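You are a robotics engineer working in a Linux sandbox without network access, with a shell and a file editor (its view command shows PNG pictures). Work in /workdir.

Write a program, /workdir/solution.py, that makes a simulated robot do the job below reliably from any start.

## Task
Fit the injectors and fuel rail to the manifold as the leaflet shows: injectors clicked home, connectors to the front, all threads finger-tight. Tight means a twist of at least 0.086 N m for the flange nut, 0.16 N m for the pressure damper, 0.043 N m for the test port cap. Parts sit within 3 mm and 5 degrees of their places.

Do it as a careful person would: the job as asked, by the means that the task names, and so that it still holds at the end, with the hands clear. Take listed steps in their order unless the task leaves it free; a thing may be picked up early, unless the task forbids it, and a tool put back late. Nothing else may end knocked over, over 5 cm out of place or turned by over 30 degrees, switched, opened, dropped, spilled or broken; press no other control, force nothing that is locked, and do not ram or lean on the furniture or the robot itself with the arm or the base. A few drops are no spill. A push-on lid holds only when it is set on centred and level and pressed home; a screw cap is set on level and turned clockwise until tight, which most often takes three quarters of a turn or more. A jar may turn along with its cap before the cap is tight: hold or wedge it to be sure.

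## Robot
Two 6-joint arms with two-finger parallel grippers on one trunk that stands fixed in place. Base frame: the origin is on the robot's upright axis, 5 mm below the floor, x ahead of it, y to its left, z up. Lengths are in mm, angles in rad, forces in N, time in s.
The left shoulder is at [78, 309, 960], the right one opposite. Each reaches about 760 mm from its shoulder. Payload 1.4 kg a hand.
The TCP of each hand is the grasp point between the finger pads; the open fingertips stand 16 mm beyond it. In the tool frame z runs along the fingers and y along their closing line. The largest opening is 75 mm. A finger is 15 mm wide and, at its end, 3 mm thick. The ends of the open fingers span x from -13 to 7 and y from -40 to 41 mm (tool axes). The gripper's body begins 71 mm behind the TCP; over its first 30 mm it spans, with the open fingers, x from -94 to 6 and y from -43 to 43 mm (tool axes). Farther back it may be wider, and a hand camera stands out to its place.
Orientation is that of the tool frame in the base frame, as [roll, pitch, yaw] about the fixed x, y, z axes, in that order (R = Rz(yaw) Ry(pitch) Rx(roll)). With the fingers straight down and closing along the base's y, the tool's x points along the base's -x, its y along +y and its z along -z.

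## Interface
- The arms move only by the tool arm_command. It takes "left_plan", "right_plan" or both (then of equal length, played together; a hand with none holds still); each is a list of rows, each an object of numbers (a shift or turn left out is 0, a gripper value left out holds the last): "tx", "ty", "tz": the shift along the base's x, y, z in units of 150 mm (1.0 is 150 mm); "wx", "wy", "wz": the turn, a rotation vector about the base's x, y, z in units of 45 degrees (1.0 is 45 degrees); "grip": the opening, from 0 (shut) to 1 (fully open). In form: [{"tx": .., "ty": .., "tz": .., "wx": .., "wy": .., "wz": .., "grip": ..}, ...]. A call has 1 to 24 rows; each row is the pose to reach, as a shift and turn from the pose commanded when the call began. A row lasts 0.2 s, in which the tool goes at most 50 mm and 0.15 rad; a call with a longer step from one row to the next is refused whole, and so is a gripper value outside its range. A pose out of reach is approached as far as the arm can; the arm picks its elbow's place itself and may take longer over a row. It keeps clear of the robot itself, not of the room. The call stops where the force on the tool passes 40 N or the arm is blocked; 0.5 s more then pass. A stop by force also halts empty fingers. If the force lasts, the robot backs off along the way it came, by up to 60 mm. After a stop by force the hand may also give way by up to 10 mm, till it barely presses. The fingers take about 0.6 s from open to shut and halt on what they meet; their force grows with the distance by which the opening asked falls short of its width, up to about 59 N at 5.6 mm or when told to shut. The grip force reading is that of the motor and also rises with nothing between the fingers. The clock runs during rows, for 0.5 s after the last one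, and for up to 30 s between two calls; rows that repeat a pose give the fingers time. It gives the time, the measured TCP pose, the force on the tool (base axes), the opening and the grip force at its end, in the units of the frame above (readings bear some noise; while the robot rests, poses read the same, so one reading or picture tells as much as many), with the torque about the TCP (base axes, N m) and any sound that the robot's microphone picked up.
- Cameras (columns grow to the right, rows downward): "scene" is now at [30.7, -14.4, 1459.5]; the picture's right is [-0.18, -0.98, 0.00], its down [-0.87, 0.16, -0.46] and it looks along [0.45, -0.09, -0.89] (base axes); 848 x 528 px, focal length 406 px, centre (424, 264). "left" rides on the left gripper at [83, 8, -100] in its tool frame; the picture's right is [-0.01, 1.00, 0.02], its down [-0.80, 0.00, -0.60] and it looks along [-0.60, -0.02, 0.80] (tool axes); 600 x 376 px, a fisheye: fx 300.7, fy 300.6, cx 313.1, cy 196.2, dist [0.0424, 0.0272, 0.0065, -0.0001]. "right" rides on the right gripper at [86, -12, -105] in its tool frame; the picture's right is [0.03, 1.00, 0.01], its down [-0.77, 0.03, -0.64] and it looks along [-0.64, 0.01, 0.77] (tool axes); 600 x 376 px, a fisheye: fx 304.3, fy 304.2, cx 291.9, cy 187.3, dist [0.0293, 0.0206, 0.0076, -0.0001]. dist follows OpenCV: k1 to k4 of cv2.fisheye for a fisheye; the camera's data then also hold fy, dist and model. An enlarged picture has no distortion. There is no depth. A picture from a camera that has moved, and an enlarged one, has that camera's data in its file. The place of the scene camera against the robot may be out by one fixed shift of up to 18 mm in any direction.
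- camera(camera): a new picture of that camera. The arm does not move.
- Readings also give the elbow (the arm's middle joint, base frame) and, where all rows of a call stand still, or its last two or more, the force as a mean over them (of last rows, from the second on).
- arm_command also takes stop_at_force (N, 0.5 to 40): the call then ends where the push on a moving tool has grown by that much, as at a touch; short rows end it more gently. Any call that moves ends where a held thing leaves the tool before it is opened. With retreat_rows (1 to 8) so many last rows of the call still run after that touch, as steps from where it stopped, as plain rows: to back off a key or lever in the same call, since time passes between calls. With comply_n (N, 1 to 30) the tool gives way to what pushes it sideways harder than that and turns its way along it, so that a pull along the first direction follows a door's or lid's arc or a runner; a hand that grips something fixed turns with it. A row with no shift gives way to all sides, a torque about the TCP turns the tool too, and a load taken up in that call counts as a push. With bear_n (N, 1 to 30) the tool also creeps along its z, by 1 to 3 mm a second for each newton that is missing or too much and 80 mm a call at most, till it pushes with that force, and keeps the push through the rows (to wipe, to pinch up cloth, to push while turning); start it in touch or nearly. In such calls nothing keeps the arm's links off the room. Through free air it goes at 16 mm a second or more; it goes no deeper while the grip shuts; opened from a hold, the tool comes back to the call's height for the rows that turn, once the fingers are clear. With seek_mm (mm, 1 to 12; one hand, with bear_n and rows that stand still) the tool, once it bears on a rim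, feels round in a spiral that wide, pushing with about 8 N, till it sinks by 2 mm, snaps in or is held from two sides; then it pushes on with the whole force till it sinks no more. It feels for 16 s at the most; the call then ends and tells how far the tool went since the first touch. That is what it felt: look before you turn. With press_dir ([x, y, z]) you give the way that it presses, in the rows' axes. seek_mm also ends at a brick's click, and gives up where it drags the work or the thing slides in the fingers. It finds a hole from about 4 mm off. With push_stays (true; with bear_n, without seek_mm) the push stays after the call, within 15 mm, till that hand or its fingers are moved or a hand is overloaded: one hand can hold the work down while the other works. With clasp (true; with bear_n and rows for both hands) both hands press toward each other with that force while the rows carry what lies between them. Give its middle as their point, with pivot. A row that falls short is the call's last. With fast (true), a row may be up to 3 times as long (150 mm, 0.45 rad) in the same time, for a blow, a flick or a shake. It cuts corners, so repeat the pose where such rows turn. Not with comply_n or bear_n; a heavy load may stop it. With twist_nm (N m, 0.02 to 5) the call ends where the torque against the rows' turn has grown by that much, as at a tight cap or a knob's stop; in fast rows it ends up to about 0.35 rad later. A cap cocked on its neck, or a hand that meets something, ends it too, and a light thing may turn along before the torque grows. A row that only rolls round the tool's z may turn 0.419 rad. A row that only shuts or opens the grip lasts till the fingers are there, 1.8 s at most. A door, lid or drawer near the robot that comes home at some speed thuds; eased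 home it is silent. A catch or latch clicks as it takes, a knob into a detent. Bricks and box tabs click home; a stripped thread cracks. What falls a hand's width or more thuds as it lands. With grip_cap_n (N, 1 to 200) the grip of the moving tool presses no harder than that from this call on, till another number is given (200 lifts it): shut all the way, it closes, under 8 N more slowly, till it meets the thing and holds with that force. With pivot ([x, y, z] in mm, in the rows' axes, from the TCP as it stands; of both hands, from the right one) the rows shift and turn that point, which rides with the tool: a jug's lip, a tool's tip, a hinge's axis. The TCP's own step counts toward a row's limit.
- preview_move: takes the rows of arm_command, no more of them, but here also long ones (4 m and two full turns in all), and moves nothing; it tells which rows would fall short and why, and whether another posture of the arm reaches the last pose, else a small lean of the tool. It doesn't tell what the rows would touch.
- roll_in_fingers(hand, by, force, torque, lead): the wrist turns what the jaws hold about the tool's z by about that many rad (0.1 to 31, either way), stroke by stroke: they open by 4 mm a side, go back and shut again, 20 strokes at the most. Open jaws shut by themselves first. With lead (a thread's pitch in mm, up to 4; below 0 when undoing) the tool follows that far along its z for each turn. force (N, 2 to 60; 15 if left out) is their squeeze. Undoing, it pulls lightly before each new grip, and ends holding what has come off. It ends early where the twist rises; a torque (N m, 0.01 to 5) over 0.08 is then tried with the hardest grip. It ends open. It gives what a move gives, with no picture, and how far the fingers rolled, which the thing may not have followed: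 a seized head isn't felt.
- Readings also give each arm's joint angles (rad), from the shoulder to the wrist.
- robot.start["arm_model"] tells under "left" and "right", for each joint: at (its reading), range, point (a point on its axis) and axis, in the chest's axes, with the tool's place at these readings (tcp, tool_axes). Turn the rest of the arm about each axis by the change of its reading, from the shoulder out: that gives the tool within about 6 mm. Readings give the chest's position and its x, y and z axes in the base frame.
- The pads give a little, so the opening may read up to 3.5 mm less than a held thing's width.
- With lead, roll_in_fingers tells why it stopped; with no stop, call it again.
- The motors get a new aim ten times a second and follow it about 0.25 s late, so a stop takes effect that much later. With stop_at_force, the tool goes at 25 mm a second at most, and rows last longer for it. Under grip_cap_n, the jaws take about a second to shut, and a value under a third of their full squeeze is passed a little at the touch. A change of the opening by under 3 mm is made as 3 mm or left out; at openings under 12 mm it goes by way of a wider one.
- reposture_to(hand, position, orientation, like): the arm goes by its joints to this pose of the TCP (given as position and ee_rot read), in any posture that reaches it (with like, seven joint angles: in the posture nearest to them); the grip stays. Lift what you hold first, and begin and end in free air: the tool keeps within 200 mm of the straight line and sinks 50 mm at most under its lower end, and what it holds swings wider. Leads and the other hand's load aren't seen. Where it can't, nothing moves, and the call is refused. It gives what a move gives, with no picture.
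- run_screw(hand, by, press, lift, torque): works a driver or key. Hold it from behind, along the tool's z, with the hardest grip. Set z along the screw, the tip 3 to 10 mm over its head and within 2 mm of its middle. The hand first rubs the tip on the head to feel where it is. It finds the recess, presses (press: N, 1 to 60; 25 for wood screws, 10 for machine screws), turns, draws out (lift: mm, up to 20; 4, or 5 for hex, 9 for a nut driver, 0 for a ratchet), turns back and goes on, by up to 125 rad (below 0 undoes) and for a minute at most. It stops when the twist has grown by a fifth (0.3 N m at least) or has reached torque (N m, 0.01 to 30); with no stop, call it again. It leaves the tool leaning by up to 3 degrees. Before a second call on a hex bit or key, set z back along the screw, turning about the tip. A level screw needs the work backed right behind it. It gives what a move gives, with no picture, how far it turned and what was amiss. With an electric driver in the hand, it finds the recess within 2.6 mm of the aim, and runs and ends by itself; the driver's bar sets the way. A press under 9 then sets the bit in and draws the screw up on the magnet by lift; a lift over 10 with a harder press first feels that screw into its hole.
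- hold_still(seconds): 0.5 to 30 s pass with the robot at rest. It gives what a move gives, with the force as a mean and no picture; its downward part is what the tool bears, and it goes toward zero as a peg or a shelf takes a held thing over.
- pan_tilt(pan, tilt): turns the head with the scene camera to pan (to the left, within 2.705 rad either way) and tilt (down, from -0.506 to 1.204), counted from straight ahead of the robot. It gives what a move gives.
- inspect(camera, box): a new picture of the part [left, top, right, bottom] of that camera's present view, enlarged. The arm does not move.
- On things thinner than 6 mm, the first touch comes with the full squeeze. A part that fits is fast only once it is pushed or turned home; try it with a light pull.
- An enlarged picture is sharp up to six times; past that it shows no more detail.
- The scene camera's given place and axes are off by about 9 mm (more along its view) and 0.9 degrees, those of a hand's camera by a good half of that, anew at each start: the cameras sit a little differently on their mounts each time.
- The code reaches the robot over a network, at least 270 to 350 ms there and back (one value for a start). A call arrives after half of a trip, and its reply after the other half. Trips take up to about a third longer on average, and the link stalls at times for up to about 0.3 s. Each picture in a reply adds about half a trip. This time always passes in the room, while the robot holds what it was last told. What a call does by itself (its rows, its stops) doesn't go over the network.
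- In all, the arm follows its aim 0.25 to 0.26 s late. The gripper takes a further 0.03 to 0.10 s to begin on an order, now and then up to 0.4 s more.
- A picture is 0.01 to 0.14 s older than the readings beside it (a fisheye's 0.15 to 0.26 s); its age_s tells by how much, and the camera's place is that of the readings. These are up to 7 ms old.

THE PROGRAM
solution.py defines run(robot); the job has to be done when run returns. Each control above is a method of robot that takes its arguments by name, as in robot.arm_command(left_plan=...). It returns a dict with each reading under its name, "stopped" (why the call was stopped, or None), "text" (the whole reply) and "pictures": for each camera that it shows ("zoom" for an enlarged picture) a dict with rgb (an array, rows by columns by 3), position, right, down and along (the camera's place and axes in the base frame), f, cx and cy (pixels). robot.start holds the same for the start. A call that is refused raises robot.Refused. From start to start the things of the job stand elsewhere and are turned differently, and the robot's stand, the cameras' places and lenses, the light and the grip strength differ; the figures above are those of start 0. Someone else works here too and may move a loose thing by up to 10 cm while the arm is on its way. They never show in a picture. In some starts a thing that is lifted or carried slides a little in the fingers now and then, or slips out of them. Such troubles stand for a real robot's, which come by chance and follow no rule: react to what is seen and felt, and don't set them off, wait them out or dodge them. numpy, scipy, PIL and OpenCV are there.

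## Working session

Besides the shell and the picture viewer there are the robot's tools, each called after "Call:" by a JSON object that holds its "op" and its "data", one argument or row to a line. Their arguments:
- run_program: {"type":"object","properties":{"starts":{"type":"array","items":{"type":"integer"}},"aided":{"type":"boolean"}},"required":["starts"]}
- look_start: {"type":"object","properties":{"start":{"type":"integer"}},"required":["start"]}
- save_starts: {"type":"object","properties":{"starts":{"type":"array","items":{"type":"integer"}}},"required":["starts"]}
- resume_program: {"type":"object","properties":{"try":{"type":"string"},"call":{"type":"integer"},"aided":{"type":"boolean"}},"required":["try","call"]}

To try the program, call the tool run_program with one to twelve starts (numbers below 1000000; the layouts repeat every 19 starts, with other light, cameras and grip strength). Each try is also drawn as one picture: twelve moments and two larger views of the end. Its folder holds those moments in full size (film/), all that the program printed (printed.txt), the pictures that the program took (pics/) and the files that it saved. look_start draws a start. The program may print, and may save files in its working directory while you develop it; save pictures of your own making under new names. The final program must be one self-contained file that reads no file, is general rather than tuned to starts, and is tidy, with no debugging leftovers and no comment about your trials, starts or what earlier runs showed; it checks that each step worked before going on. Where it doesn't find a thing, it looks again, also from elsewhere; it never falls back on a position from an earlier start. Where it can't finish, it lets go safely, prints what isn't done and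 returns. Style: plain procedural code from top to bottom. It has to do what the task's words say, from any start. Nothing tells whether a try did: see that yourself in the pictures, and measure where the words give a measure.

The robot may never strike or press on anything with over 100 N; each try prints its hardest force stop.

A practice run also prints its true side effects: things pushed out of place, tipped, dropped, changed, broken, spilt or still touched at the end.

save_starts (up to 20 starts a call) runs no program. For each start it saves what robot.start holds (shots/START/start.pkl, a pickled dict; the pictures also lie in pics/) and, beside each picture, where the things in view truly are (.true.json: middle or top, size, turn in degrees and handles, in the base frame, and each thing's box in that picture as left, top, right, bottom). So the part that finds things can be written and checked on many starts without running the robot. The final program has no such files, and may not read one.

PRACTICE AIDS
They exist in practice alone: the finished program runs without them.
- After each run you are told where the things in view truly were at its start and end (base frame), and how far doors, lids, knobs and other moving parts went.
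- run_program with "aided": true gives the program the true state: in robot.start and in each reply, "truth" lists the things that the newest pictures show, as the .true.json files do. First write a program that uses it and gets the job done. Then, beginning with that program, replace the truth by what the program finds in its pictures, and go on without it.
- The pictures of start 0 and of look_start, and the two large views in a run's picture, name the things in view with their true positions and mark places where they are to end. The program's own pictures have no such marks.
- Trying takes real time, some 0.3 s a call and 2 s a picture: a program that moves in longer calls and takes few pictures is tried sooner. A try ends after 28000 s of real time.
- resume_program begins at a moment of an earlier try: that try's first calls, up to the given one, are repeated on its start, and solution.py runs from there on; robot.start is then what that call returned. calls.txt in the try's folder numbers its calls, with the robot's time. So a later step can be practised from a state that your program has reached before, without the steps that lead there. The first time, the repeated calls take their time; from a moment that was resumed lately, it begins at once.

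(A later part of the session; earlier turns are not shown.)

Call:
{"op": "run_program", "data": {
  "starts": [228,229,230,231,232,233,234,235,236,237,238,239]
}}

```text
start 228: the program ran to its end; ended at 2148 s after 1182 calls; force stops 0; side effects: none; picture: runs/064_start228/film.png
truly, at the start (base frame, mm): injector seal middle [549.0, -347.0, 751.0], turned -7.0 degrees; injector seal middle [390.0, -427.0, 751.0], turned 133.0 degrees; injector seal middle [348.0, 160.0, 751.0], turned -17.0 degrees; injector seal middle [418.0, 372.0, 751.0], turned -152.0 degrees; fuel rail middle [432.0, -40.0, 774.0], turned -86.0 degrees; rail spacer middle [597.0, -385.0, 758.0], turned 137.0 degrees; orange injector middle [449.0, 209.0, 787.0], turned -156.0 degrees; orange injector middle [497.0, 212.0, 787.0], turned -168.0 degrees; orange injector middle [540.0, 214.0, 787.0], turned -150.0 degrees; orange injector middle [588.0, 218.0, 787.0], turned -164.0 degrees; flange nut middle [486.0, 303.0, 751.0], turned -73.0 degrees; flange nut middle [560.0, -289.0, 751.0], turned 144.0 degrees; pressure damper middle [678.0, -424.0, 764.0], turned -84.0 degrees; test port cap middle [569.0, 342.0, 753.0], turned 171.0 degrees
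truly, at the end (base frame, mm): injector seal middle [522.0, -84.0, 799.0], turned 23.0 degrees; injector seal middle [516.0, 4.0, 799.0], turned -47.0 degrees; injector seal middle [510.0, 92.0, 799.0], turned -143.0 degrees; fuel rail middle [537.0, -24.0, 869.0], turned -86.0 degrees; rail spacer middle [551.0, 50.0, 862.0], turned -78.0 degrees; rail spacer middle [562.0, -126.0, 862.0], turned 168.0 degrees; orange injector middle [507.0, 3.0, 822.0], turned -87.0 degrees; orange injector middle [513.0, -84.0, 822.0], turned -86.0 degrees; orange injector middle [502.0, 91.0, 822.0], turned -86.0 degrees; orange injector middle [519.0, -172.0, 822.0], turned -86.0 degrees; flange nut middle [551.0, 50.0, 885.0], turned 10.0 degrees; flange nut middle [562.0, -125.0, 885.0], turned -121.0 degrees; pressure damper middle [527.0, -176.0, 902.0], turned 4.0 degrees; test port cap middle [510.0, 89.0, 891.0], turned -158.0 degrees
Trouble: the nut is not between the fingers
All parts are fitted.

start 229: the program ran to its end; ended at 1853 s after 990 calls; force stops 0; side effects: none; picture: runs/064_start229/film.png
truly, at the start (base frame, mm): injector seal middle [436.0, -148.0, 745.0], turned -172.0 degrees; injector seal middle [651.0, -125.0, 745.0], turned -173.0 degrees; injector seal middle [264.0, -486.0, 745.0], turned -64.0 degrees; injector seal middle [689.0, -3.0, 745.0], turned 76.0 degrees; fuel rail middle [386.0, -313.0, 767.0], turned -134.0 degrees; rail spacer middle [182.0, -569.0, 751.0], turned 85.0 degrees; rail spacer middle [340.0, -275.0, 751.0], turned -21.0 degrees; orange injector middle [582.0, -159.0, 781.0], turned 156.0 degrees; orange injector middle [617.0, -192.0, 781.0], turned 144.0 degrees; orange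 injector middle [647.0, -222.0, 781.0], turned 162.0 degrees; orange injector middle [682.0, -255.0, 781.0], turned 148.0 degrees; flange nut middle [509.0, -121.0, 744.0], turned -77.0 degrees; pressure damper middle [331.0, -582.0, 757.0], turned -37.0 degrees; test port cap middle [449.0, -540.0, 747.0], turned -110.0 degrees
truly, at the end (base frame, mm): injector seal middle [413.0, -409.0, 793.0], turned -73.0 degrees; injector seal middle [475.0, -345.0, 793.0], turned -177.0 degrees; injector seal middle [353.0, -472.0, 793.0], turned -139.0 degrees; injector seal middle [536.0, -282.0, 793.0], turned 52.0 degrees; fuel rail middle [469.0, -379.0, 862.0], turned -134.0 degrees; rail spacer middle [409.0, -466.0, 855.0], turned 125.0 degrees; rail spacer middle [532.0, -341.0, 855.0], turned -121.0 degrees; orange injector middle [530.0, -276.0, 816.0], turned -134.0 degrees; orange injector middle [407.0, -403.0, 816.0], turned -132.0 degrees; orange injector middle [469.0, -340.0, 816.0], turned -132.0 degrees; orange injector middle [346.0, -466.0, 816.0], turned -133.0 degrees; flange nut middle [533.0, -340.0, 879.0], turned -32.0 degrees; flange nut middle [410.0, -466.0, 879.0], turned -143.0 degrees; pressure damper middle [349.0, -474.0, 896.0], turned 65.0 degrees; test port cap middle [534.0, -283.0, 885.0], turned -101.0 degrees
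Trouble: the seal does not sit right
Trouble: the seal is no longer where it was
All parts are fitted.

start 230: the program ran to its end; ended at 1902 s after 1022 calls; force stops 0; side effects: none; picture: runs/064_start230/film.png
truly, at the start (base frame, mm): injector seal middle [505.0, 194.0, 738.0], turned 0.0 degrees; injector seal middle [323.0, -443.0, 738.0], turned -85.0 degrees; injector seal middle [317.0, -249.0, 738.0], turned -5.0 degrees; injector seal middle [697.0, 116.0, 738.0], turned -57.0 degrees; fuel rail middle [397.0, -132.0, 760.0], turned -97.0 degrees; rail spacer middle [362.0, -502.0, 744.0], turned 119.0 degrees; rail spacer middle [492.0, -368.0, 744.0], turned 19.0 degrees; orange injector middle [406.0, 129.0, 741.0], turned -132.0 degrees; orange injector middle [507.0, 104.0, 774.0], turned -179.0 degrees; orange injector middle [550.0, 99.0, 774.0], turned -161.0 degrees; orange injector middle [598.0, 94.0, 774.0], turned -175.0 degrees; flange nut middle [543.0, 240.0, 737.0], turned 86.0 degrees; flange nut middle [494.0, -515.0, 737.0], turned 12.0 degrees; pressure damper middle [367.0, -366.0, 751.0], turned -75.0 degrees; test port cap middle [456.0, 207.0, 740.0], turned 55.0 degrees
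truly, at the end (base frame, mm): injector seal middle [498.0, -17.0, 786.0], turned -20.0 degrees; injector seal middle [467.0, -279.0, 786.0], turned -171.0 degrees; injector seal middle [478.0, -191.0, 786.0], turned 25.0 degrees; injector seal middle [488.0, -104.0, 786.0], turned -84.0 degrees; fuel rail middle [504.0, -135.0, 855.0], turned -97.0 degrees; rail spacer middle [510.0, -239.0, 848.0], turned 158.0 degrees; orange injector middle [459.0, -278.0, 809.0], turned -97.0 degrees; orange injector middle [490.0, -16.0, 809.0], turned -97.0 degrees; orange injector middle [480.0, -103.0, 809.0], turned -97.0 degrees; orange injector middle [469.0, -190.0, 809.0], turned -97.0 degrees; flange nut middle [531.0, -65.0, 872.0], turned 118.0 degrees; flange nut middle [510.0, -240.0, 872.0], turned 126.0 degrees; pressure damper middle [466.0, -283.0, 889.0], turned 63.0 degrees; test port cap middle [498.0, -19.0, 878.0], turned 97.0 degrees
Trouble: the seal does not sit right
Trouble: the robot refused a call: row 1 steps farther than a row can; nothing moved
Trouble: the damper is not between the fingers
All parts are fitted.

start 231: the program ran to its end; ended at 1830 s after 948 calls; force stops 0; side effects: none; picture: runs/064_start231/film.png
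truly, at the start (base frame, mm): injector seal middle [484.0, -213.0, 740.0], turned 88.0 degrees; injector seal middle [602.0, 254.0, 740.0], turned -10.0 degrees; injector seal middle [421.0, 415.0, 740.0], turned -143.0 degrees; injector seal middle [454.0, -291.0, 740.0], turned -98.0 degrees; fuel rail middle [378.0, 51.0, 762.0], turned -86.0 degrees; rail spacer middle [638.0, -45.0, 746.0], turned -128.0 degrees; rail spacer middle [452.0, -189.0, 746.0], turned 179.0 degrees; orange injector middle [394.0, 300.0, 776.0], turned -156.0 degrees; orange injector middle [441.0, 304.0, 776.0], turned -168.0 degrees; orange injector middle [485.0, 306.0, 776.0], turned -150.0 degrees; orange injector middle [532.0, 310.0, 776.0], turned -164.0 degrees; flange nut middle [598.0, 325.0, 739.0], turned -94.0 degrees; flange nut middle [564.0, 417.0, 739.0], turned 171.0 degrees; pressure damper middle [350.0, -276.0, 753.0], turned 172.0 degrees; test port cap middle [332.0, -125.0, 742.0], turned 165.0 degrees
truly, at the end (base frame, mm): injector seal middle [468.0, 8.0, 788.0], turned -118.0 degrees; injector seal middle [461.0, 96.0, 788.0], turned -30.0 degrees; injector seal middle [455.0, 183.0, 788.0], turned 178.0 degrees; injector seal middle [474.0, -80.0, 788.0], turned -69.0 degrees; fuel rail middle [482.0, 68.0, 857.0], turned -86.0 degrees; rail spacer middle [509.0, -33.0, 850.0], turned -129.0 degrees; rail spacer middle [497.0, 142.0, 850.0], turned -151.0 degrees; orange injector middle [447.0, 183.0, 811.0], turned -86.0 degrees; orange injector middle [465.0, -80.0, 811.0], turned -86.0 degrees; orange injector middle [453.0, 95.0, 811.0], turned -85.0 degrees; orange injector middle [459.0, 7.0, 811.0], turned -86.0 degrees; flange nut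 middle [508.0, -33.0, 874.0], turned -65.0 degrees; flange nut middle [496.0, 142.0, 874.0], turned 167.0 degrees; pressure damper middle [473.0, -84.0, 891.0], turned 164.0 degrees; test port cap middle [455.0, 181.0, 880.0], turned -105.0 degrees
Trouble: the seal is no longer where it was
All parts are fitted.

start 232: the program ran to its end; ended at 1774 s after 899 calls; force stops 0; side effects: none; picture: runs/064_start232/film.png
truly, at the start (base frame, mm): injector seal middle [435.0, -188.0, 749.0], turned -23.0 degrees; injector seal middle [370.0, -321.0, 749.0], turned 144.0 degrees; injector seal middle [607.0, 305.0, 749.0], turned -89.0 degrees; injector seal middle [453.0, -264.0, 749.0], turned 109.0 degrees; fuel rail middle [331.0, 50.0, 771.0], turned -91.0 degrees; rail spacer middle [620.0, -113.0, 755.0], turned -72.0 degrees; orange injector middle [367.0, 297.0, 785.0], turned -161.0 degrees; orange injector middle [415.0, 297.0, 785.0], turned -173.0 degrees; orange injector middle [458.0, 296.0, 785.0], turned -155.0 degrees; orange injector middle [506.0, 296.0, 785.0], turned -169.0 degrees; flange nut middle [568.0, 496.0, 748.0], turned 116.0 degrees; flange nut middle [360.0, 474.0, 748.0], turned -111.0 degrees; pressure damper middle [566.0, -135.0, 761.0], turned -78.0 degrees; test port cap middle [389.0, 456.0, 751.0], turned -155.0 degrees
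truly, at the end (base frame, mm): injector seal middle [418.0, 88.0, 797.0], turned 16.0 degrees; injector seal middle [416.0, -88.0, 797.0], turned -146.0 degrees; injector seal middle [419.0, 176.0, 797.0], turned -69.0 degrees; injector seal middle [417.0, 0.0, 797.0], turned -32.0 degrees; fuel rail middle [436.0, 59.0, 866.0], turned -91.0 degrees; rail spacer middle [454.0, -45.0, 859.0], turned -34.0 degrees; rail spacer middle [457.0, 132.0, 859.0], turned -42.0 degrees; orange injector middle [410.0, 176.0, 820.0], turned -90.0 degrees; orange injector middle [407.0, -88.0, 820.0], turned -91.0 degrees; orange injector middle [409.0, 88.0, 820.0], turned -91.0 degrees; orange injector middle [408.0, 0.0, 820.0], turned -90.0 degrees; flange nut middle [454.0, -44.0, 883.0], turned 118.0 degrees; flange nut middle [456.0, 132.0, 883.0], turned -76.0 degrees; pressure damper middle [415.0, -92.0, 900.0], turned 30.0 degrees; test port cap middle [418.0, 174.0, 889.0], turned -95.0 degrees
All parts are fitted.

start 233: the program ran to its end; ended at 1756 s after 904 calls; force stops 0; side effects: none; picture: runs/064_start233/film.png
truly, at the start (base frame, mm): injector seal middle [240.0, 166.0, 747.0], turned -115.0 degrees; injector seal middle [493.0, -232.0, 747.0], turned -37.0 degrees; injector seal middle [320.0, 494.0, 747.0], turned -32.0 degrees; injector seal middle [265.0, 35.0, 747.0], turned -7.0 degrees; fuel rail middle [341.0, 11.0, 770.0], turned -86.0 degrees; rail spacer middle [295.0, -182.0, 754.0], turned -71.0 degrees; rail spacer middle [675.0, -262.0, 754.0], turned 133.0 degrees; orange injector middle [356.0, 260.0, 783.0], turned -156.0 degrees; orange injector middle [403.0, 264.0, 783.0], turned -168.0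 degrees; orange injector middle [446.0, 267.0, 783.0], turned -150.0 degrees; orange injector middle [494.0, 271.0, 783.0], turned -164.0 degrees; flange nut middle [466.0, 340.0, 747.0], turned 105.0 degrees; flange nut middle [427.0, -222.0, 747.0], turned 160.0 degrees; pressure damper middle [572.0, -277.0, 760.0], turned 55.0 degrees; test port cap middle [363.0, -365.0, 749.0], turned -59.0 degrees
truly, at the end (base frame, mm): injector seal middle [424.0, 56.0, 795.0], turned -165.0 degrees; injector seal middle [438.0, -119.0, 795.0], turned -86.0 degrees; injector seal middle [418.0, 144.0, 795.0], turned -92.0 degrees; injector seal middle [432.0, -32.0, 795.0], turned 32.0 degrees; fuel rail middle [446.0, 29.0, 865.0], turned -86.0 degrees; rail spacer middle [473.0, -72.0, 858.0], turned 162.0 degrees; orange injector middle [409.0, 143.0, 818.0], turned -85.0 degrees; orange injector middle [423.0, -32.0, 818.0], turned -86.0 degrees; orange injector middle [416.0, 55.0, 818.0], turned -85.0 degrees; orange injector middle [430.0, -120.0, 818.0], turned -86.0 degrees; flange nut middle [459.0, 103.0, 881.0], turned 159.0 degrees; flange nut middle [473.0, -72.0, 881.0], turned -91.0 degrees; pressure damper middle [438.0, -124.0, 898.0], turned 115.0 degrees; test port cap middle [418.0, 142.0, 887.0], turned 136.0 degrees
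Trouble: the cap is no longer where it was
All parts are fitted.

start 234: the program ran to its end; ended at 1777 s after 908 calls; force stops 0; side effects: none; picture: runs/064_start234/film.png
truly, at the start (base frame, mm): injector seal middle [301.0, -426.0, 744.0], turned -5.0 degrees; injector seal middle [328.0, -563.0, 744.0], turned -116.0 degrees; injector seal middle [376.0, -508.0, 744.0], turned -22.0 degrees; injector seal middle [439.0, 296.0, 744.0], turned 175.0 degrees; fuel rail middle [378.0, -165.0, 766.0], turned -94.0 degrees; rail spacer middle [504.0, -391.0, 750.0], turned 67.0 degrees; rail spacer middle [638.0, 38.0, 750.0], turned -120.0 degrees; orange injector middle [426.0, 80.0, 780.0], turned -164.0 degrees; orange injector middle [474.0, 77.0, 780.0], turned -176.0 degrees; orange injector middle [517.0, 74.0, 780.0], turned -158.0 degrees; orange injector middle [565.0, 72.0, 780.0], turned -172.0 degrees; flange nut middle [308.0, -181.0, 743.0], turned 100.0 degrees; flange nut middle [700.0, -540.0, 743.0], turned -102.0 degrees; pressure damper middle [600.0, -272.0, 756.0], turned -59.0 degrees; test port cap middle [642.0, -258.0, 746.0], turned 147.0 degrees
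truly, at the end (base frame, mm): injector seal middle [466.0, -132.0, 792.0], turned 102.0 degrees; injector seal middle [455.0, -308.0, 792.0], turned 172.0 degrees; injector seal middle [461.0, -220.0, 792.0], turned 28.0 degrees; injector seal middle [472.0, -44.0, 792.0], turned 114.0 degrees; fuel rail middle [484.0, -162.0, 861.0], turned -94.0 degrees; rail spacer middle [495.0, -266.0, 854.0], turned 57.0 degrees; rail spacer middle [508.0, -91.0, 854.0], turned -141.0 degrees; orange injector middle [463.0, -44.0, 815.0], turned -93.0 degrees; orange injector middle [453.0, -219.0, 815.0], turned -93.0 degrees; orange injector middle [458.0, -131.0, 815.0], turned -95.0 degrees; orange injector middle [447.0, -307.0, 815.0], turned -92.0 degrees; flange nut middle [507.0, -90.0, 878.0], turned -116.0 degrees; flange nut middle [496.0, -266.0, 878.0], turned -17.0 degrees; pressure damper middle [455.0, -311.0, 895.0], turned 57.0 degrees; test port cap middle [471.0, -46.0, 884.0], turned -143.0 degrees
All parts are fitted.

start 235: the program ran to its end; ended at 1839 s after 954 calls; force stops 0; side effects: none; picture: runs/064_start235/film.png
truly, at the start (base frame, mm): injector seal middle [328.0, 380.0, 748.0], turned 106.0 degrees; injector seal middle [626.0, -213.0, 748.0], turned 153.0 degrees; injector seal middle [301.0, -44.0, 748.0], turned -58.0 degrees; injector seal middle [302.0, 285.0, 748.0], turned 14.0 degrees; fuel rail middle [360.0, -16.0, 771.0], turned -92.0 degrees; rail spacer middle [390.0, -446.0, 755.0], turned -64.0 degrees; rail spacer middle [465.0, -428.0, 755.0], turned 104.0 degrees; orange injector middle [402.0, 230.0, 784.0], turned -162.0 degrees; orange injector middle [450.0, 229.0, 784.0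], turned -174.0 degrees; orange injector middle [493.0, 226.0, 784.0], turned -156.0 degrees; orange injector middle [541.0, 225.0, 784.0], turned -170.0 degrees; flange nut middle [408.0, 379.0, 747.0], turned -108.0 degrees; flange nut middle [721.0, 115.0, 747.0], turned 28.0 degrees; pressure damper middle [431.0, -234.0, 761.0], turned 65.0 degrees; test port cap middle [486.0, -363.0, 750.0], turned 38.0 degrees; leaflet middle [788.0, -143.0, 875.0], turned -98.0 degrees
truly, at the end (base frame, mm): injector seal middle [451.0, 107.0, 796.0], turned -90.0 degrees; injector seal middle [442.0, -157.0, 796.0], turned 164.0 degrees; injector seal middle [445.0, -69.0, 796.0], turned -88.0 degrees; fuel rail middle [466.0, -10.0, 866.0], turned -92.0 degrees; rail spacer middle [480.0, -113.0, 859.0], turned -17.0 degrees; rail spacer middle [488.0, 62.0, 859.0], turned 164.0 degrees; orange injector middle [442.0, 108.0, 819.0], turned -94.0 degrees; orange injector middle [433.0, -156.0, 819.0], turned -91.0 degrees; orange injector middle [439.0, 20.0, 819.0], turned -92.0 degrees; orange injector middle [436.0, -69.0, 819.0], turned -90.0 degrees; flange nut middle [487.0, 62.0, 882.0], turned -113.0 degrees; flange nut middle [481.0, -114.0, 882.0], turned 94.0 degrees; pressure damper middle [441.0, -161.0, 899.0], turned -132.0 degrees; test port cap middle [450.0, 105.0, 888.0], turned -167.0 degrees
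All parts are fitted.

start 236: the program ran to its end; ended at 2099 s after 1103 calls; force stops 0; side effects: none; picture: runs/064_start236/film.png
truly, at the start (base frame, mm): injector seal middle [405.0, -382.0, 747.0], turned -121.0 degrees; injector seal middle [433.0, 222.0, 747.0], turned 111.0 degrees; injector seal middle [348.0, 357.0, 747.0], turned 163.0 degrees; injector seal middle [382.0, 296.0, 747.0], turned -119.0 degrees; fuel rail middle [405.0, -87.0, 769.0], turned -87.0 degrees; rail spacer middle [781.0, -357.0, 753.0], turned 79.0 degrees; rail spacer middle [462.0, -362.0, 753.0], turned -106.0 degrees; orange injector middle [389.0, 143.0, 751.0], turned 7.0 degrees; orange injector middle [472.0, 165.0, 783.0], turned -169.0 degrees; orange injector middle [515.0, 167.0, 783.0], turned -151.0 degrees; orange injector middle [563.0, 170.0, 783.0], turned -165.0 degrees; flange nut middle [348.0, 170.0, 746.0], turned -129.0 degrees; flange nut middle [664.0, -119.0, 746.0], turned -1.0 degrees; pressure damper middle [694.0, -275.0, 760.0], turned -163.0 degrees
truly, at the end (base frame, mm): injector seal middle [499.0, -219.0, 795.0], turned -92.0 degrees; injector seal middle [494.0, -132.0, 795.0], turned 50.0 degrees; injector seal middle [484.0, 44.0, 795.0], turned 92.0 degrees; injector seal middle [489.0, -44.0, 795.0], turned 161.0 degrees; fuel rail middle [510.0, -71.0, 864.0], turned -87.0 degrees; rail spacer middle [534.0, -174.0, 857.0], turned 101.0 degrees; rail spacer middle [524.0, 2.0, 857.0], turned -67.0 degrees; orange injector middle [491.0, -220.0, 818.0], turned -87.0 degrees; orange injector middle [481.0, -44.0, 818.0], turned -87.0 degrees; orange injector middle [475.0, 43.0, 818.0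], turned -85.0 degrees; orange injector middle [486.0, -132.0, 818.0], turned -87.0 degrees; flange nut middle [524.0, 2.0, 881.0], turned -114.0 degrees; flange nut middle [535.0, -173.0, 881.0], turned 106.0 degrees; pressure damper middle [499.0, -224.0, 898.0], turned -92.0 degrees; test port cap middle [484.0, 42.0, 887.0], turned 33.0 degrees
All parts are fitted.

start 237: the program ran to its end; ended at 1983 s after 994 calls; force stops 0; side effects: none; picture: runs/064_start237/film.png
truly, at the start (base frame, mm): injector seal middle [328.0, -454.0, 741.0], turned 167.0 degrees; injector seal middle [422.0, 298.0, 741.0], turned 20.0 degrees; injector seal middle [334.0, 119.0, 741.0], turned -90.0 degrees; injector seal middle [674.0, 178.0, 741.0], turned -118.0 degrees; fuel rail middle [345.0, -88.0, 764.0], turned -97.0 degrees; rail spacer middle [535.0, -497.0, 748.0], turned -102.0 degrees; rail spacer middle [488.0, -320.0, 748.0], turned -149.0 degrees; orange injector middle [389.0, 156.0, 777.0], turned 83.0 degrees; orange injector middle [455.0, 149.0, 777.0], turned -179.0 degrees; orange injector middle [498.0, 143.0, 777.0], turned -161.0 degrees; orange injector middle [545.0, 138.0, 777.0], turned -175.0 degrees; flange nut middle [331.0, 252.0, 741.0], turned 118.0 degrees; flange nut middle [458.0, -431.0, 741.0], turned -61.0 degrees; pressure damper middle [330.0, -313.0, 754.0], turned -28.0 degrees; test port cap middle [517.0, -387.0, 743.0], turned -124.0 degrees
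truly, at the end (base frame, mm): injector seal middle [414.0, -234.0, 790.0], turned 76.0 degrees; injector seal middle [446.0, 28.0, 789.0], turned 40.0 degrees; injector seal middle [425.0, -147.0, 789.0], turned -131.0 degrees; injector seal middle [435.0, -60.0, 790.0], turned -128.0 degrees; fuel rail middle [451.0, -90.0, 859.0], turned -97.0 degrees; rail spacer middle [457.0, -196.0, 852.0], turned -71.0 degrees; orange injector middle [417.0, -146.0, 813.0], turned -98.0 degrees; orange injector middle [427.0, -59.0, 813.0], turned -97.0 degrees; orange injector middle [437.0, 28.0, 813.0], turned -94.0 degrees; orange injector middle [406.0, -234.0, 813.0], turned -97.0 degrees; flange nut middle [478.0, -20.0, 876.0], turned 129.0 degrees; flange nut middle [457.0, -195.0, 876.0], turned 77.0 degrees; pressure damper middle [414.0, -238.0, 892.0], turned 83.0 degrees; test port cap middle [445.0, 26.0, 881.0], turned -14.0 degrees
Trouble: the seal is no longer where it was
Trouble: the seal does not sit right
Trouble: the seal does not sit right
All parts are fitted.

start 238: the program ran to its end; ended at 1050 s after 585 calls; force stops 0; side effects: none; picture: runs/064_start238/film.png
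truly, at the start (base frame, mm): injector seal middle [348.0, 184.0, 746.0], turned 176.0 degrees; injector seal middle [536.0, -239.0, 746.0], turned -123.0 degrees; injector seal middle [641.0, -339.0, 746.0], turned -37.0 degrees; injector seal middle [357.0, 289.0, 746.0], turned -33.0 degrees; fuel rail middle [419.0, -32.0, 768.0], turned -86.0 degrees; rail spacer middle [474.0, -375.0, 752.0], turned -155.0 degrees; orange injector middle [435.0, 217.0, 782.0], turned -156.0 degrees; orange injector middle [482.0, 221.0, 782.0], turned -168.0 degrees; orange injector middle [526.0, 224.0, 782.0], turned -150.0 degrees; orange injector middle [573.0, 228.0, 782.0], turned -164.0 degrees; flange nut middle [632.0, 188.0, 745.0], turned 139.0 degrees; flange nut middle [419.0, -341.0, 745.0], turned -18.0 degrees; pressure damper middle [470.0, -290.0, 759.0], turned 1.0 degrees; test port cap middle [349.0, 382.0, 748.0], turned -111.0 degrees
truly, at the end (base frame, mm): injector seal middle [502.0, 13.0, 794.0], turned -125.0 degrees; injector seal middle [509.0, -75.0, 794.0], turned 90.0 degrees; injector seal middle [515.0, -163.0, 794.0], turned -8.0 degrees; injector seal middle [496.0, 101.0, 794.0], turned -85.0 degrees; fuel rail middle [325.0, -36.0, 757.0], turned -91.0 degrees; rail spacer middle [538.0, 60.0, 856.0], turned 42.0 degrees; rail spacer middle [549.0, -117.0, 856.0], turned -156.0 degrees; orange injector middle [507.0, -163.0, 817.0], turned -86.0 degrees; orange injector middle [488.0, 100.0, 817.0], turned -86.0 degrees; orange injector middle [494.0, 12.0, 817.0], turned -86.0 degrees; orange injector middle [500.0, -76.0, 817.0], turned -86.0 degrees; flange nut middle [632.0, 188.0, 745.0], turned 139.0 degrees; flange nut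 middle [419.0, -341.0, 745.0], turned -18.0 degrees; pressure damper middle [470.0, -290.0, 759.0], turned 1.0 degrees; test port cap middle [349.0, 382.0, 748.0], turned -111.0 degrees
Trouble: the spacer is no longer where it was
Trouble: the arm was stopped on its way
Trouble: the rail is not between the fingers
Trouble: there is no grip for the rail
Trouble: there is no grip for the rail
Trouble: there is no grip for the rail
Trouble: there is no grip for the rail
Trouble: there is no grip for the rail
Giving up: a step went wrong too often
Not fitted: rail, nut, nut, cap, damper

start 239: the program ran to its end; ended at 1764 s after 881 calls; force stops 0; side effects: none; picture: runs/064_start239/film.png
truly, at the start (base frame, mm): injector seal middle [554.0, -57.0, 750.0], turned -62.0 degrees; injector seal middle [436.0, 606.0, 750.0], turned -124.0 degrees; injector seal middle [382.0, 523.0, 750.0], turned -86.0 degrees; injector seal middle [527.0, 250.0, 750.0], turned 75.0 degrees; fuel rail middle [288.0, 184.0, 772.0], turned -95.0 degrees; rail spacer middle [532.0, 203.0, 756.0], turned -87.0 degrees; rail spacer middle [527.0, 33.0, 756.0], turned -177.0 degrees; orange injector middle [345.0, 427.0, 786.0], turned -165.0 degrees; orange injector middle [392.0, 423.0, 786.0], turned -177.0 degrees; orange injector middle [436.0, 418.0, 786.0], turned -159.0 degrees; orange injector middle [483.0, 414.0, 786.0], turned -173.0 degrees; flange nut middle [254.0, 493.0, 749.0], turned 25.0 degrees; flange nut middle [304.0, -196.0, 749.0], turned -41.0 degrees; pressure damper middle [532.0, -17.0, 762.0], turned 75.0 degrees; test port cap middle [262.0, -94.0, 752.0], turned 137.0 degrees; carb cleaner can middle [727.0, -415.0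, 852.0], turned -114.0 degrees
truly, at the end (base frame, mm): injector seal middle [361.0, 39.0, 798.0], turned -122.0 degrees; injector seal middle [386.0, 302.0, 798.0], turned -164.0 degrees; injector seal middle [378.0, 214.0, 798.0], turned 125.0 degrees; injector seal middle [369.0, 126.0, 798.0], turned 65.0 degrees; fuel rail middle [394.0, 184.0, 867.0], turned -95.0 degrees; orange injector middle [378.0, 302.0, 821.0], turned -93.0 degrees; orange injector middle [361.0, 127.0, 821.0], turned -96.0 degrees; orange injector middle [353.0, 40.0, 821.0], turned -95.0 degrees; orange injector middle [369.0, 215.0, 821.0], turned -97.0 degrees; flange nut middle [420.0, 254.0, 884.0], turned 122.0 degrees; flange nut middle [403.0, 79.0, 884.0], turned 61.0 degrees; pressure damper middle [360.0, 35.0, 901.0], turned 114.0 degrees; test port cap middle [386.0, 300.0, 890.0], turned -53.0 degrees
All parts are fitted.
```

View /workdir/runs/064_start238/film.png

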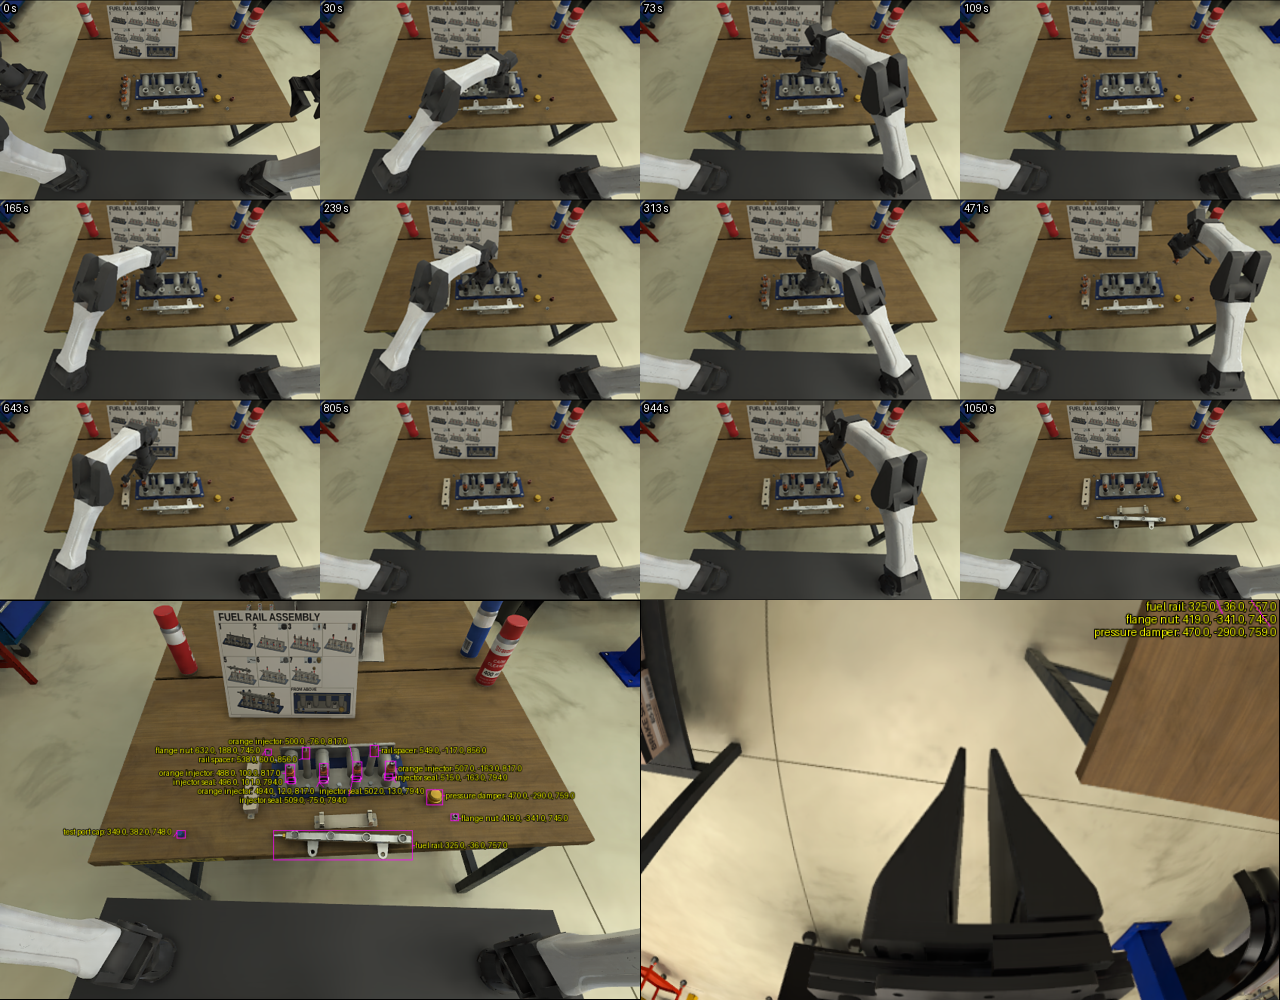

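```bash
cd /workdir && ls runs/064_start230 && grep -n -i -B8 -A5 "refus" runs/064_start230/calls.txt | cut -c1-260; head -3 runs/064_start230/calls.txt | cut -c1-300; tail -45 runs/064_start238/calls.txt | cut -c1-200
```

```text
calls.txt
film
film.png
pics
printed.txt
solution.py
1 2.8 s arm_command
2 5.7 s arm_command
3 6.0 s camera
541 939.3 s arm_command
542 940.5 s arm_command
543 943.5 s arm_command
544 945.0 s arm_command
545 945.3 s camera
546 946.0 s inspect
547 947.4 s arm_command
548 947.7 s camera
549 948.4 s inspect
550 949.8 s arm_command
551 950.1 s camera
552 950.8 s inspect
553 952.2 s arm_command
554 953.3 s arm_command
555 953.6 s camera
556 954.2 s inspect
557 959.7 s arm_command
558 961.5 s arm_command
559 962.7 s arm_command
560 964.1 s arm_command
561 964.4 s camera
562 965.1 s inspect
563 970.1 s arm_command
564 970.4 s inspect
565 979.2 s arm_command
566 980.4 s arm_command
567 980.7 s camera
568 981.4 s camera
569 983.1 s arm_command
570 984.1 s arm_command
571 984.4 s camera
572 985.7 s arm_command
573 986.8 s arm_command
574 988.0 s arm_command
575 989.2 s arm_command
576 990.5 s arm_command
577 993.0 s arm_command
578 994.2 s arm_command
579 999.8 s arm_command
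580 1000.1 s inspect
581 1013.0 s arm_command
582 1014.2 s arm_command
583 1014.5 s camera
584 1015.2 s camera
585 1050.2 s arm_command
```

```bash
cd /workdir && cat src/70_plan.py
```

```text
# ---------------------------------------------------------------- choosing grips

AZIMUTHS = np.arange(36) * 10 * DEG
WAYS = rz(AZIMUTHS)[:, :, 0]
TILTS = np.r_[-44:-30:6, -24:16:8, 16:65:4] * DEG
TOOL_AXES = rz(AZIMUTHS) @ ry(-TILTS)[:, None] @ DOWN
# The holds of each kind: how far up the part the fingertips end, how far from the fingers' flat edge its axis runs,
# the opening to come with, and what the hold costs.
HOLDS = {'seal': [(5, 4.5, 33, 0), (6, 4, 28, 0.4)],
         'injector': [(55.5, 4.5, 27, 0), (55.5, 4.5, 21, 0.3)],
         'spacer': [(11, 4.5, 30, 0), (16, 4, 25, 0.4)],
         'nut': [(3.6, 4.5, 27, 0), (3.6, 4, 23, 0.4)],
         'cap': [(5.5, 4.5, 26, 0), (8, 4, 21, 0.4)],
         'damper': [(17, 4.5, 51, 0), (25, 4, 44, 0.6)],
         'rail': [(18, 4.5 + y, width, (y / 40) ** 2 + price) for y in range(-50, 51, 10) for width, price in ((36, 0), (29, 0.4))]}
GRIPPED = {'seal': (14, 23), 'injector': (10.5, 14.7), 'spacer': (16.3, 19.5), 'nut': (11, 15.2), 'cap': (12.5, 15.5), 'damper': (32.5, 40),
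           'rail': (19, 23.5)}  # the openings at which a part is properly held
FORCES = {'seal': 45, 'injector': 200, 'spacer': 40, 'nut': 40, 'cap': 40, 'damper': 200, 'rail': 200}
# What an azimuth costs: a nut is best held by its flats, an injector with its connector toward the camera, the rail only across.
BY_AZIMUTH = {'nut': np.resize([0, 0.5, 1.5, 2.5, 1.5, 0.5], 36), 'injector': np.clip(0.3 + np.cos(AZIMUTHS), 0, 1),
              'rail': np.where(np.arange(36) % 18 == 9, 0, np.inf)}
HOVER = {'seal': 8, 'injector': 23, 'spacer': 45, 'rail': 20, 'nut': 14, 'cap': 13, 'damper': 14}  # how far over its place a part is lined up
THREADS = {'nut': (1.25, 0.15), 'cap': (1.0, 0.11), 'damper': (1.5, 0.22)}  # pitch, and the twist that tells of the seat
# Where along its axis a part can be pinched, and its radius there.
WAISTS = {'seal': [(3, 11), (9, 11)], 'injector': [(27, 10.6), (60, 7)], 'spacer': [(3, 9.4), (12.5, 9.4), (22, 9.4)], 'nut': [(1.5, 8.6), (8, 7.4)],
          'cap': [(3, 7.4), (13, 7.4)], 'damper': [(5, 11.9), (22, 19.6), (32, 19)], 'rail': [(24.5, 11)]}
OPEN_BENCH = grid_of_frames((-150, -100, -50, 5, 60), np.arange(-440, 441, 40), [0])


def grips(kind):
    """The tool's frames in a part's frame, by hold, tilt and azimuth."""
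    frames = np.array([frame(-TOOL_AXES @ (7 - edge, 0, PAD[2]), TOOL_AXES) for _, edge, _, _ in HOLDS[kind]])
    frames[..., 2, 3] += np.array(HOLDS[kind])[:, :1, None] - apply(frames, [(7, 0, 16), (-3, 0, 16)])[..., 2].min(-1)
    return frames


def pose_costs(T, kind, width, things, lift, least=-1.5):
    """For each hand, the cost of the poses T, which it comes to from above and lifts straight up from, with at least so much room."""
    ways = [(T, width), (raised(T, lift), width), (withdrawn(T, 14), width), (withdrawn(T, 35), width), (T, min(width, GRIPPED[kind][0] + 2))]
    lean, tilt = np.arcsin(np.clip(T[..., 2, 1], -1, 1)), np.arccos(np.clip(-T[..., 2, 2], -1, 1))
    cost = np.array([np.max([strain(hand, way) for way, _ in ways[:4]], axis=0) + (0 if hand in W.hands else np.inf) for hand in SIDE])
    most = 1.4 if kind == 'rail' else 0.5
    cost += np.where(abs(lean) < most, 2 * (lean / most) ** 2 + tilt ** 2 + (tilt > 0.93), np.inf)
    for way, opened in ways if things is not None else []:
        reached, room = (cost < np.inf).any(0), np.zeros(cost.shape)
        room[:, reached] = clearance(hand_points(opened), way[reached], things)
        for k, hand in enumerate(SIDE):
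            room[k, reached] = np.minimum(room[k, reached], clearance(WRIST, wrist_frame(hand, way[reached]), things))
        cost += np.where(room > least, np.maximum(0, 1 - room / 4) ** 2 / 2 + np.maximum(0, -room), np.inf)
    return cost


def grip_costs(kind, T, things, lift=25):
    """The costs of holding a part at T among things, by hand, hold, tilt and azimuth."""
    extra = BY_AZIMUTH.get(kind, np.zeros(36))
    cost = np.zeros((2, len(HOLDS[kind])) + TOOL_AXES.shape[:2]) + extra
    for k, (G, (_, _, width, price)) in enumerate(zip(grips(kind), HOLDS[kind])):
        cost[:, k][..., extra < np.inf] += pose_costs(T @ G[:, extra < np.inf], kind, width, things, lift) + price
    return cost


def stroke_costs(kind, seat, things):
    """The costs of clockwise strokes of a third and of half a turn, by the grip that they begin with."""
    cost = grip_costs(kind, seat, things, 22) - BY_AZIMUTH.get(kind, 0)
    return np.array([np.max([np.roll(cost, k, -1) for k in range(steps + 1)], axis=0) + 18 / steps - 1 for steps in (12, 18)])


def goal_costs(kind, goal, things):
    """The costs of the grips with which a part is fitted."""
    return stroke_costs(kind, goal, things).min(0) if kind in THREADS else grip_costs(kind, goal, things, max(22, HOVER[kind] + 10))


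def best_carry(part, source, target, place, onward):
    """The cheapest grip that suits both ends of a carry; onward is the further cost of each turn about its axis that the part may arrive with."""
    total = np.array([source + np.roll(target, -turn, -1) + onward[turn] for turn in range(36)])
    turn, hand, hold, tilt, azimuth = np.unravel_index(total.argmin(), total.shape)
    return SimpleNamespace(part=part, cost=total.min(), hand=list(SIDE)[hand], grip=grips(part.kind)[hold, tilt, azimuth],
                           width=HOLDS[part.kind][hold][2], place=place @ frame(R=rz(AZIMUTHS[turn])), final=False, pinch=False, nudged=None)


def resting_places(part, things):
    """Where a part can be put down, to be taken again with another grip."""
    if part.kind == 'rail':
        return [frame(RAIL_STAND)]
    if part.kind == 'injector':
        places = [(x, y, 5) for x, y in RACK_HOLES] + [(0, y, INJECTOR_HOME + 1) for y in BOSSES]
        others = [other.T[:3, 3] for other in W.parts if other.kind == 'injector' and other is not part and other.T is not None]
        return [frame(place) for place in places if all(norm(other - place) > 20 for other in others)]
    return list(OPEN_BENCH[room_beside(part.kind, OPEN_BENCH, things) > 18])


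def room_beside(kind, T, things):
    """The room that things and the edge leave a part on the bench, at each of the poses T."""
    posts = np.array(POSTS[kind])[:, :4]
    inward = apply(T, posts[:, :3])[..., 0].min(-1) - BENCH_EDGE - 10
    return np.minimum(inward, clearance(posts, frame(UP * 60, np.diag([1, 1, 0])) @ T, things + (0, 0, 0, 0, 0, 60)))


def free_turns(kind, place, things):
    """No cost for each turn about its axis with which a part has room at a place, an infinite one for the others."""
    if kind != 'injector':
        return np.where((AZIMUTHS == 0) | (kind != 'rail'), 0, np.inf)
    return np.where(clearance(np.array([(22, 0, 47, 9.0)]), place @ frame(R=rz(AZIMUTHS)), things) > 2, 0, np.inf)


def shunning(part, T):
    """The further cost of the poses T for being like those in which a part has been tried in vain."""
    return sum(2 * (np.einsum('...ij,ij', T[..., :3, :3], tried[:3, :3]) > 2.8) for tried in part.shunned)


def plan_carry(part, goal, target, straight=True):
    """The first carry of the cheapest way of a part to its goal, where its grips cost target: straight there, or by a resting place."""
    kind, things = part.kind, obstacles([part])
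    source = grip_costs(kind, part.T, things)
    cramped = on_bench(part) and source.min() > grip_costs(kind, part.T, things[:0]).min() + 2
    source += shunning(part, part.T @ grips(kind))
    keeps_turn = kind in ('injector', 'rail') or nearly_at(kind, part.T, goal)
    turns = wrap(AZIMUTHS - heading((inv(goal) @ squared(kind, part.T, goal))[:3, 0]))
    arrival = np.where(straight & (abs(turns) < (5.1 * DEG if keeps_turn else np.inf)), 0, np.inf)
    best = best_carry(part, source, target, goal, arrival)
    best.final = True
    ending = target if kind == 'injector' else target.min(-1, keepdims=True)

    def by_way_of(place, among):
        there = grip_costs(kind, place, among)
        onward = np.array([(np.roll(there, -turn, -1) + ending).min() for turn in range(36)])
        return best_carry(part, source, there, place, np.minimum(onward, 12) + 1.5 + free_turns(kind, place, things))

    if best.cost > source.min() + target.min() + 1.8:
        for least, place in sorted(((by_way_of(place, None).cost, place) for place in resting_places(part, things)), key=lambda entry: entry[0])[:14]:
            if least + 0.2 < best.cost:
                best = min(best, by_way_of(place, things), key=lambda carry: carry.cost)
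    best.cramped = cramped
    return best


def best_pinches(part, things, waist, tilts, endwise=False):
    """Each hand's cheapest pinch of a part across a waist or by its ends, with its tilt in a range; the hand may lean sideways too."""
    point, width, square = apply(part.T, UP * waist[0]), 2 * waist[1] + 7, part.kind == 'rail'
    lean = 0.9 if square else 0.49
    low, high = np.array([(-np.pi, -lean, tilts[0], 2, 3), (np.pi, lean, tilts[1], 6, 9)])  # azimuth, lean, tilt, and the bite from edge and tip
    X = W.random.uniform(low, high, (20000, 5))
    for scatter in (0.04, 0.02, 0.01, 0):
        T = frame(point, rz(X[:, 0]) @ rx(X[:, 1]) @ ry(-X[:, 2]) @ DOWN) @ frame(np.c_[X[:, 3] - 7, 0 * X[:, 3], X[:, 4] - 16])
        closing = abs(T[:, :3, 1] @ part.T[:3, :3])
        suited = closing[:, ::2].max(1) > 0.995 if square else closing[:, 2] > 0.99 if endwise else closing[:, 2] < (1 if part.T[2, 2] > 0.9 else 0.12)
        X, T = X[suited][:2000], T[suited][:2000]
        fingers = apply(inv(part.T) @ T, hand_points(width)[:330 if square else 120, :3])
        own = np.min([(fingers @ planes[:, :3].T + planes[:, 3]).max(-1).min(-1) for planes, _, _ in SHAPES[part.kind]['solids']], axis=0)
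        cost = pose_costs(T, part.kind, width, things, 25, -8) + 5 / X[:, 3] + 10 / X[:, 4] + np.maximum(0, 2 - own) + shunning(part, T)
        kept = X[np.argsort(cost)[:, :10].ravel()]
        X = np.r_[kept, np.clip(np.repeat(kept, 30, 0) + W.random.normal(size=(600, 5)) * scatter * (3, 2, 2, 30, 40), low, high)]
    return [SimpleNamespace(part=part, cost=costs.min(), hand=hand, grip=inv(part.T) @ T[costs.argmin()], width=width, final=False, pinch=True, nudged=None)
            for hand, costs in zip(SIDE, cost) if costs.min() < np.inf]


def landings(carry, things, hinge, leans):
    """Random poses on the open bench for a pinched part, rolled about a hinge to each of some leans (or not, for nan), and their costs."""
    part, hinge = carry.part, unit(hinge * (1, 1, 0))
    rolls = np.nan_to_num(leans * DEG - np.arctan2(np.cross(UP, part.T[:3, 2]) @ hinge, part.T[2, 2]))
    R = rz(W.random.choice(AZIMUTHS, len(leans))) @ Rotation.from_rotvec(np.outer(rolls, hinge)).as_matrix() @ part.T[:3, :3]
    poses = grounded(part.kind, W.random.choice(OPEN_BENCH, len(leans)) @ frame(-R[:, :, 2] * SIZES[part.kind][1] / 2, R))
    cost = pose_costs(poses @ carry.grip, part.kind, carry.width, things, 25, -4)[list(SIDE).index(carry.hand)]
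    return poses, cost + np.where(room_beside(part.kind, poses, things) > 18, norm(poses[:, :3, 3] - part.T[:3, 3], axis=1) / 300, np.inf)


def land_round(carry, things):
    """Gives the pinch of a round part the place where it ends, with the part rolled toward upright if that can be done."""
    part, lean = carry.part, lean_of(carry.part.T)
    rolls = lean > 20 and part.kind != 'injector' and abs(carry.grip[2, 1]) < 0.9
    leans = W.random.choice([np.nan] * 2 + ([0, 0, 12, -12, 24, -24, 90, -90, 105, -105] if rolls else []), 1500)
    poses, cost = landings(carry, things, (part.T @ carry.grip)[:3, 1], leans)
    leans = abs(np.nan_to_num(leans, nan=lean))
    cost += np.minimum(leans, 30) / 8 + (leans > 20) * np.maximum(0, -poses[:, 0, 3] / 50)
    onward = leans / 9 * (leans > 30)
    for k in np.flatnonzero((abs(leans - 80) < 50) & (cost < cost.min() + 2.5))[:30]:
        onward[k] = min(onward[k], 2 + grip_costs(part.kind, poses[k], things).min())
    carry.place, carry.cost = poses[np.argmin(cost + onward)], carry.cost + np.min(cost + onward)
    return carry


def land_rail(carry, things, target):
    """Gives the pinch of the rail the place where it ends: about upright or, from upside down, on its side. Its grips at its goal cost target."""
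    leans = W.random.choice([0, 12, -12, -22] + [-120] * int(lean_of(carry.part.T) > 135), 8000)
    poses, cost = landings(carry, things, carry.part.T[:3, 1], leans)
    cost, onward = cost + abs(leans) / 8, 12 - poses[:, 1, 1]
    for k in np.argsort(cost)[:30]:
        onward[k] = min(onward[k], 1 + (grip_costs('rail', poses[k] @ frame(R=ry(-leans[k] * DEG)), None) + target).min())
    carry.place, carry.cost = poses[np.argmin(cost + onward)], carry.cost + np.min(cost + onward)
    return carry


def plan_shifts(part, target):
    """The carries that take a part by a pinch from a cramped place, or from a pose that no proper grip suits."""
    things, waists, upward = obstacles([part]), WAISTS[part.kind], part.T[2, 2]
    if part.kind == 'rail':
        return [land_rail(carry, things, target) for tilts in ((-0.3, 0.1), (0, 0.3), (0.2, 0.6)) for carry in best_pinches(part, things, waists[0], tilts)]
    pinches = [carry for waist in (waists[-1:] if upward > 0.9 else waists[:1] if upward < -0.9 else waists)
               for tilts in ([(-0.8, 1.1)] if upward > 0.9 or part.kind == 'injector' else [(-0.8, -0.5), (-0.5, 0.85), (0.85, 1.1)])
               for carry in best_pinches(part, things, waist, tilts)]
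    if abs(upward) < 0.4 and part.kind != 'injector':
        pinches += best_pinches(part, things, [SIZES[part.kind][1] / 2] * 2, (-0.8, 1.1), True)
    return [land_round(carry, things) for carry in pinches]


def slides(part, shifts, things, slack):
    """Whether a part has about as much room as it needs, or as it has now, after each of some shifts across the bench."""
    return room_beside(part.kind, frame(shifts) @ part.T, things) > min(0, room_beside(part.kind, part.T, things)) - slack


def way_out(part):
    """The point, straight across the bench from a cramped part, that is the least trouble to push it to and take it from."""
    things, here, shifts = obstacles([part]), middle_of(part) * (1, 1, 0), np.arange(20, 201, 20)[:, None, None] * WAYS
    like, best = part.kind if lean_of(part.T) < 20 else 'seal', (np.inf, here)
    for end in here + shifts[np.logical_and.accumulate(slides(part, shifts, things, 1))]:
        far = norm(end - here) / 40
        if far + grip_costs(like, frame(end), None).min() < best[0] and pushes(part, end, 0.6):
            best = min(best, (far + grip_costs(like, frame(end), things).min(), end), key=lambda entry: entry[0])
    return best[1]


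def pushes(part, end, least=0.3):
    """The poses at which an injector begins and ends each of the pushes that take a part toward a point, the straightest first."""
    things, middle, P = obstacles([part]), middle_of(part), apply(part.T, SHAPES[part.kind]['edges'][:, 0])
    aim, behind = WAYS @ unit((end - middle) * (1, 1, 0)), (WAYS @ (middle - P).T).max(1, keepdims=True) + 8
    starts = frame(np.r_[middle[:2], max(0.85 * middle[2], P[:, 2].max() - 16)] - WAYS * behind)
    free = (clearance(np.array([(0, 0, 3, 5), (0, 0, 30, 13.0)]), starts, things) > 0) & slides(part, 25 * WAYS, things, 3)
    return [(starts[k], frame(30 * WAYS[k]) @ starts[k]) for k in np.argsort(-aim) if free[k] and aim[k] > least]


def plan_nudges(part):
    """The carries of an injector whose nozzle, reaching deeper than the fingers do, is to push a part out of a corner."""
    things, end = obstacles([part]), way_out(part)
    pushers = [other for other in W.parts if other.kind == 'injector' and other is not part and other.T is not None and not other.home]
    for start, stop in pushes(part, end)[:3]:
        target, turns = (np.maximum(costs('injector', start, things), costs('injector', stop, things)) for costs in (grip_costs, free_turns))
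        last = grip_costs('injector', frame((end - middle_of(part)) * (1, 1, 0)) @ start, things).min(-1, keepdims=True)
        for pusher in pushers:
            carry = best_carry(pusher, grip_costs('injector', pusher.T, obstacles([pusher])), np.maximum(target, last), start, turns + 4)
            carry.nudged, carry.end = part, end
            yield carry


def plan_next(parts, goal, straight):
    """The next carry that takes one of some parts, those on the left first, toward a goal or, unless it is to go there straight, into the open."""
    def cheapest(carries):
        return min(carries, key=lambda carry: carry.cost)

    there = [part for part in parts if norm(part.T[:2, 3] - goal[:2, 3]) < 25]
    target = goal_costs(parts[0].kind, goal, obstacles(parts))
    carry = min((plan_carry(part, goal, target, straight) for part in there or parts), key=lambda carry: carry.cost - carry.part.T[1, 3] / 100)
    part = carry.part
    if carry.cramped or carry.cost > 12:
        carry = cheapest([carry, *plan_shifts(part, target)])
    if on_bench(part) and part.kind != 'rail' and carry.cost > (12 if lean_of(part.T) < 20 else 18):
        carry = cheapest([carry, *plan_nudges(part)])
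    DEBUG('carry', carry)
    if carry.cost > 27:
        raise Trouble(f'there is no grip for the {part.kind}')
    return carry
```

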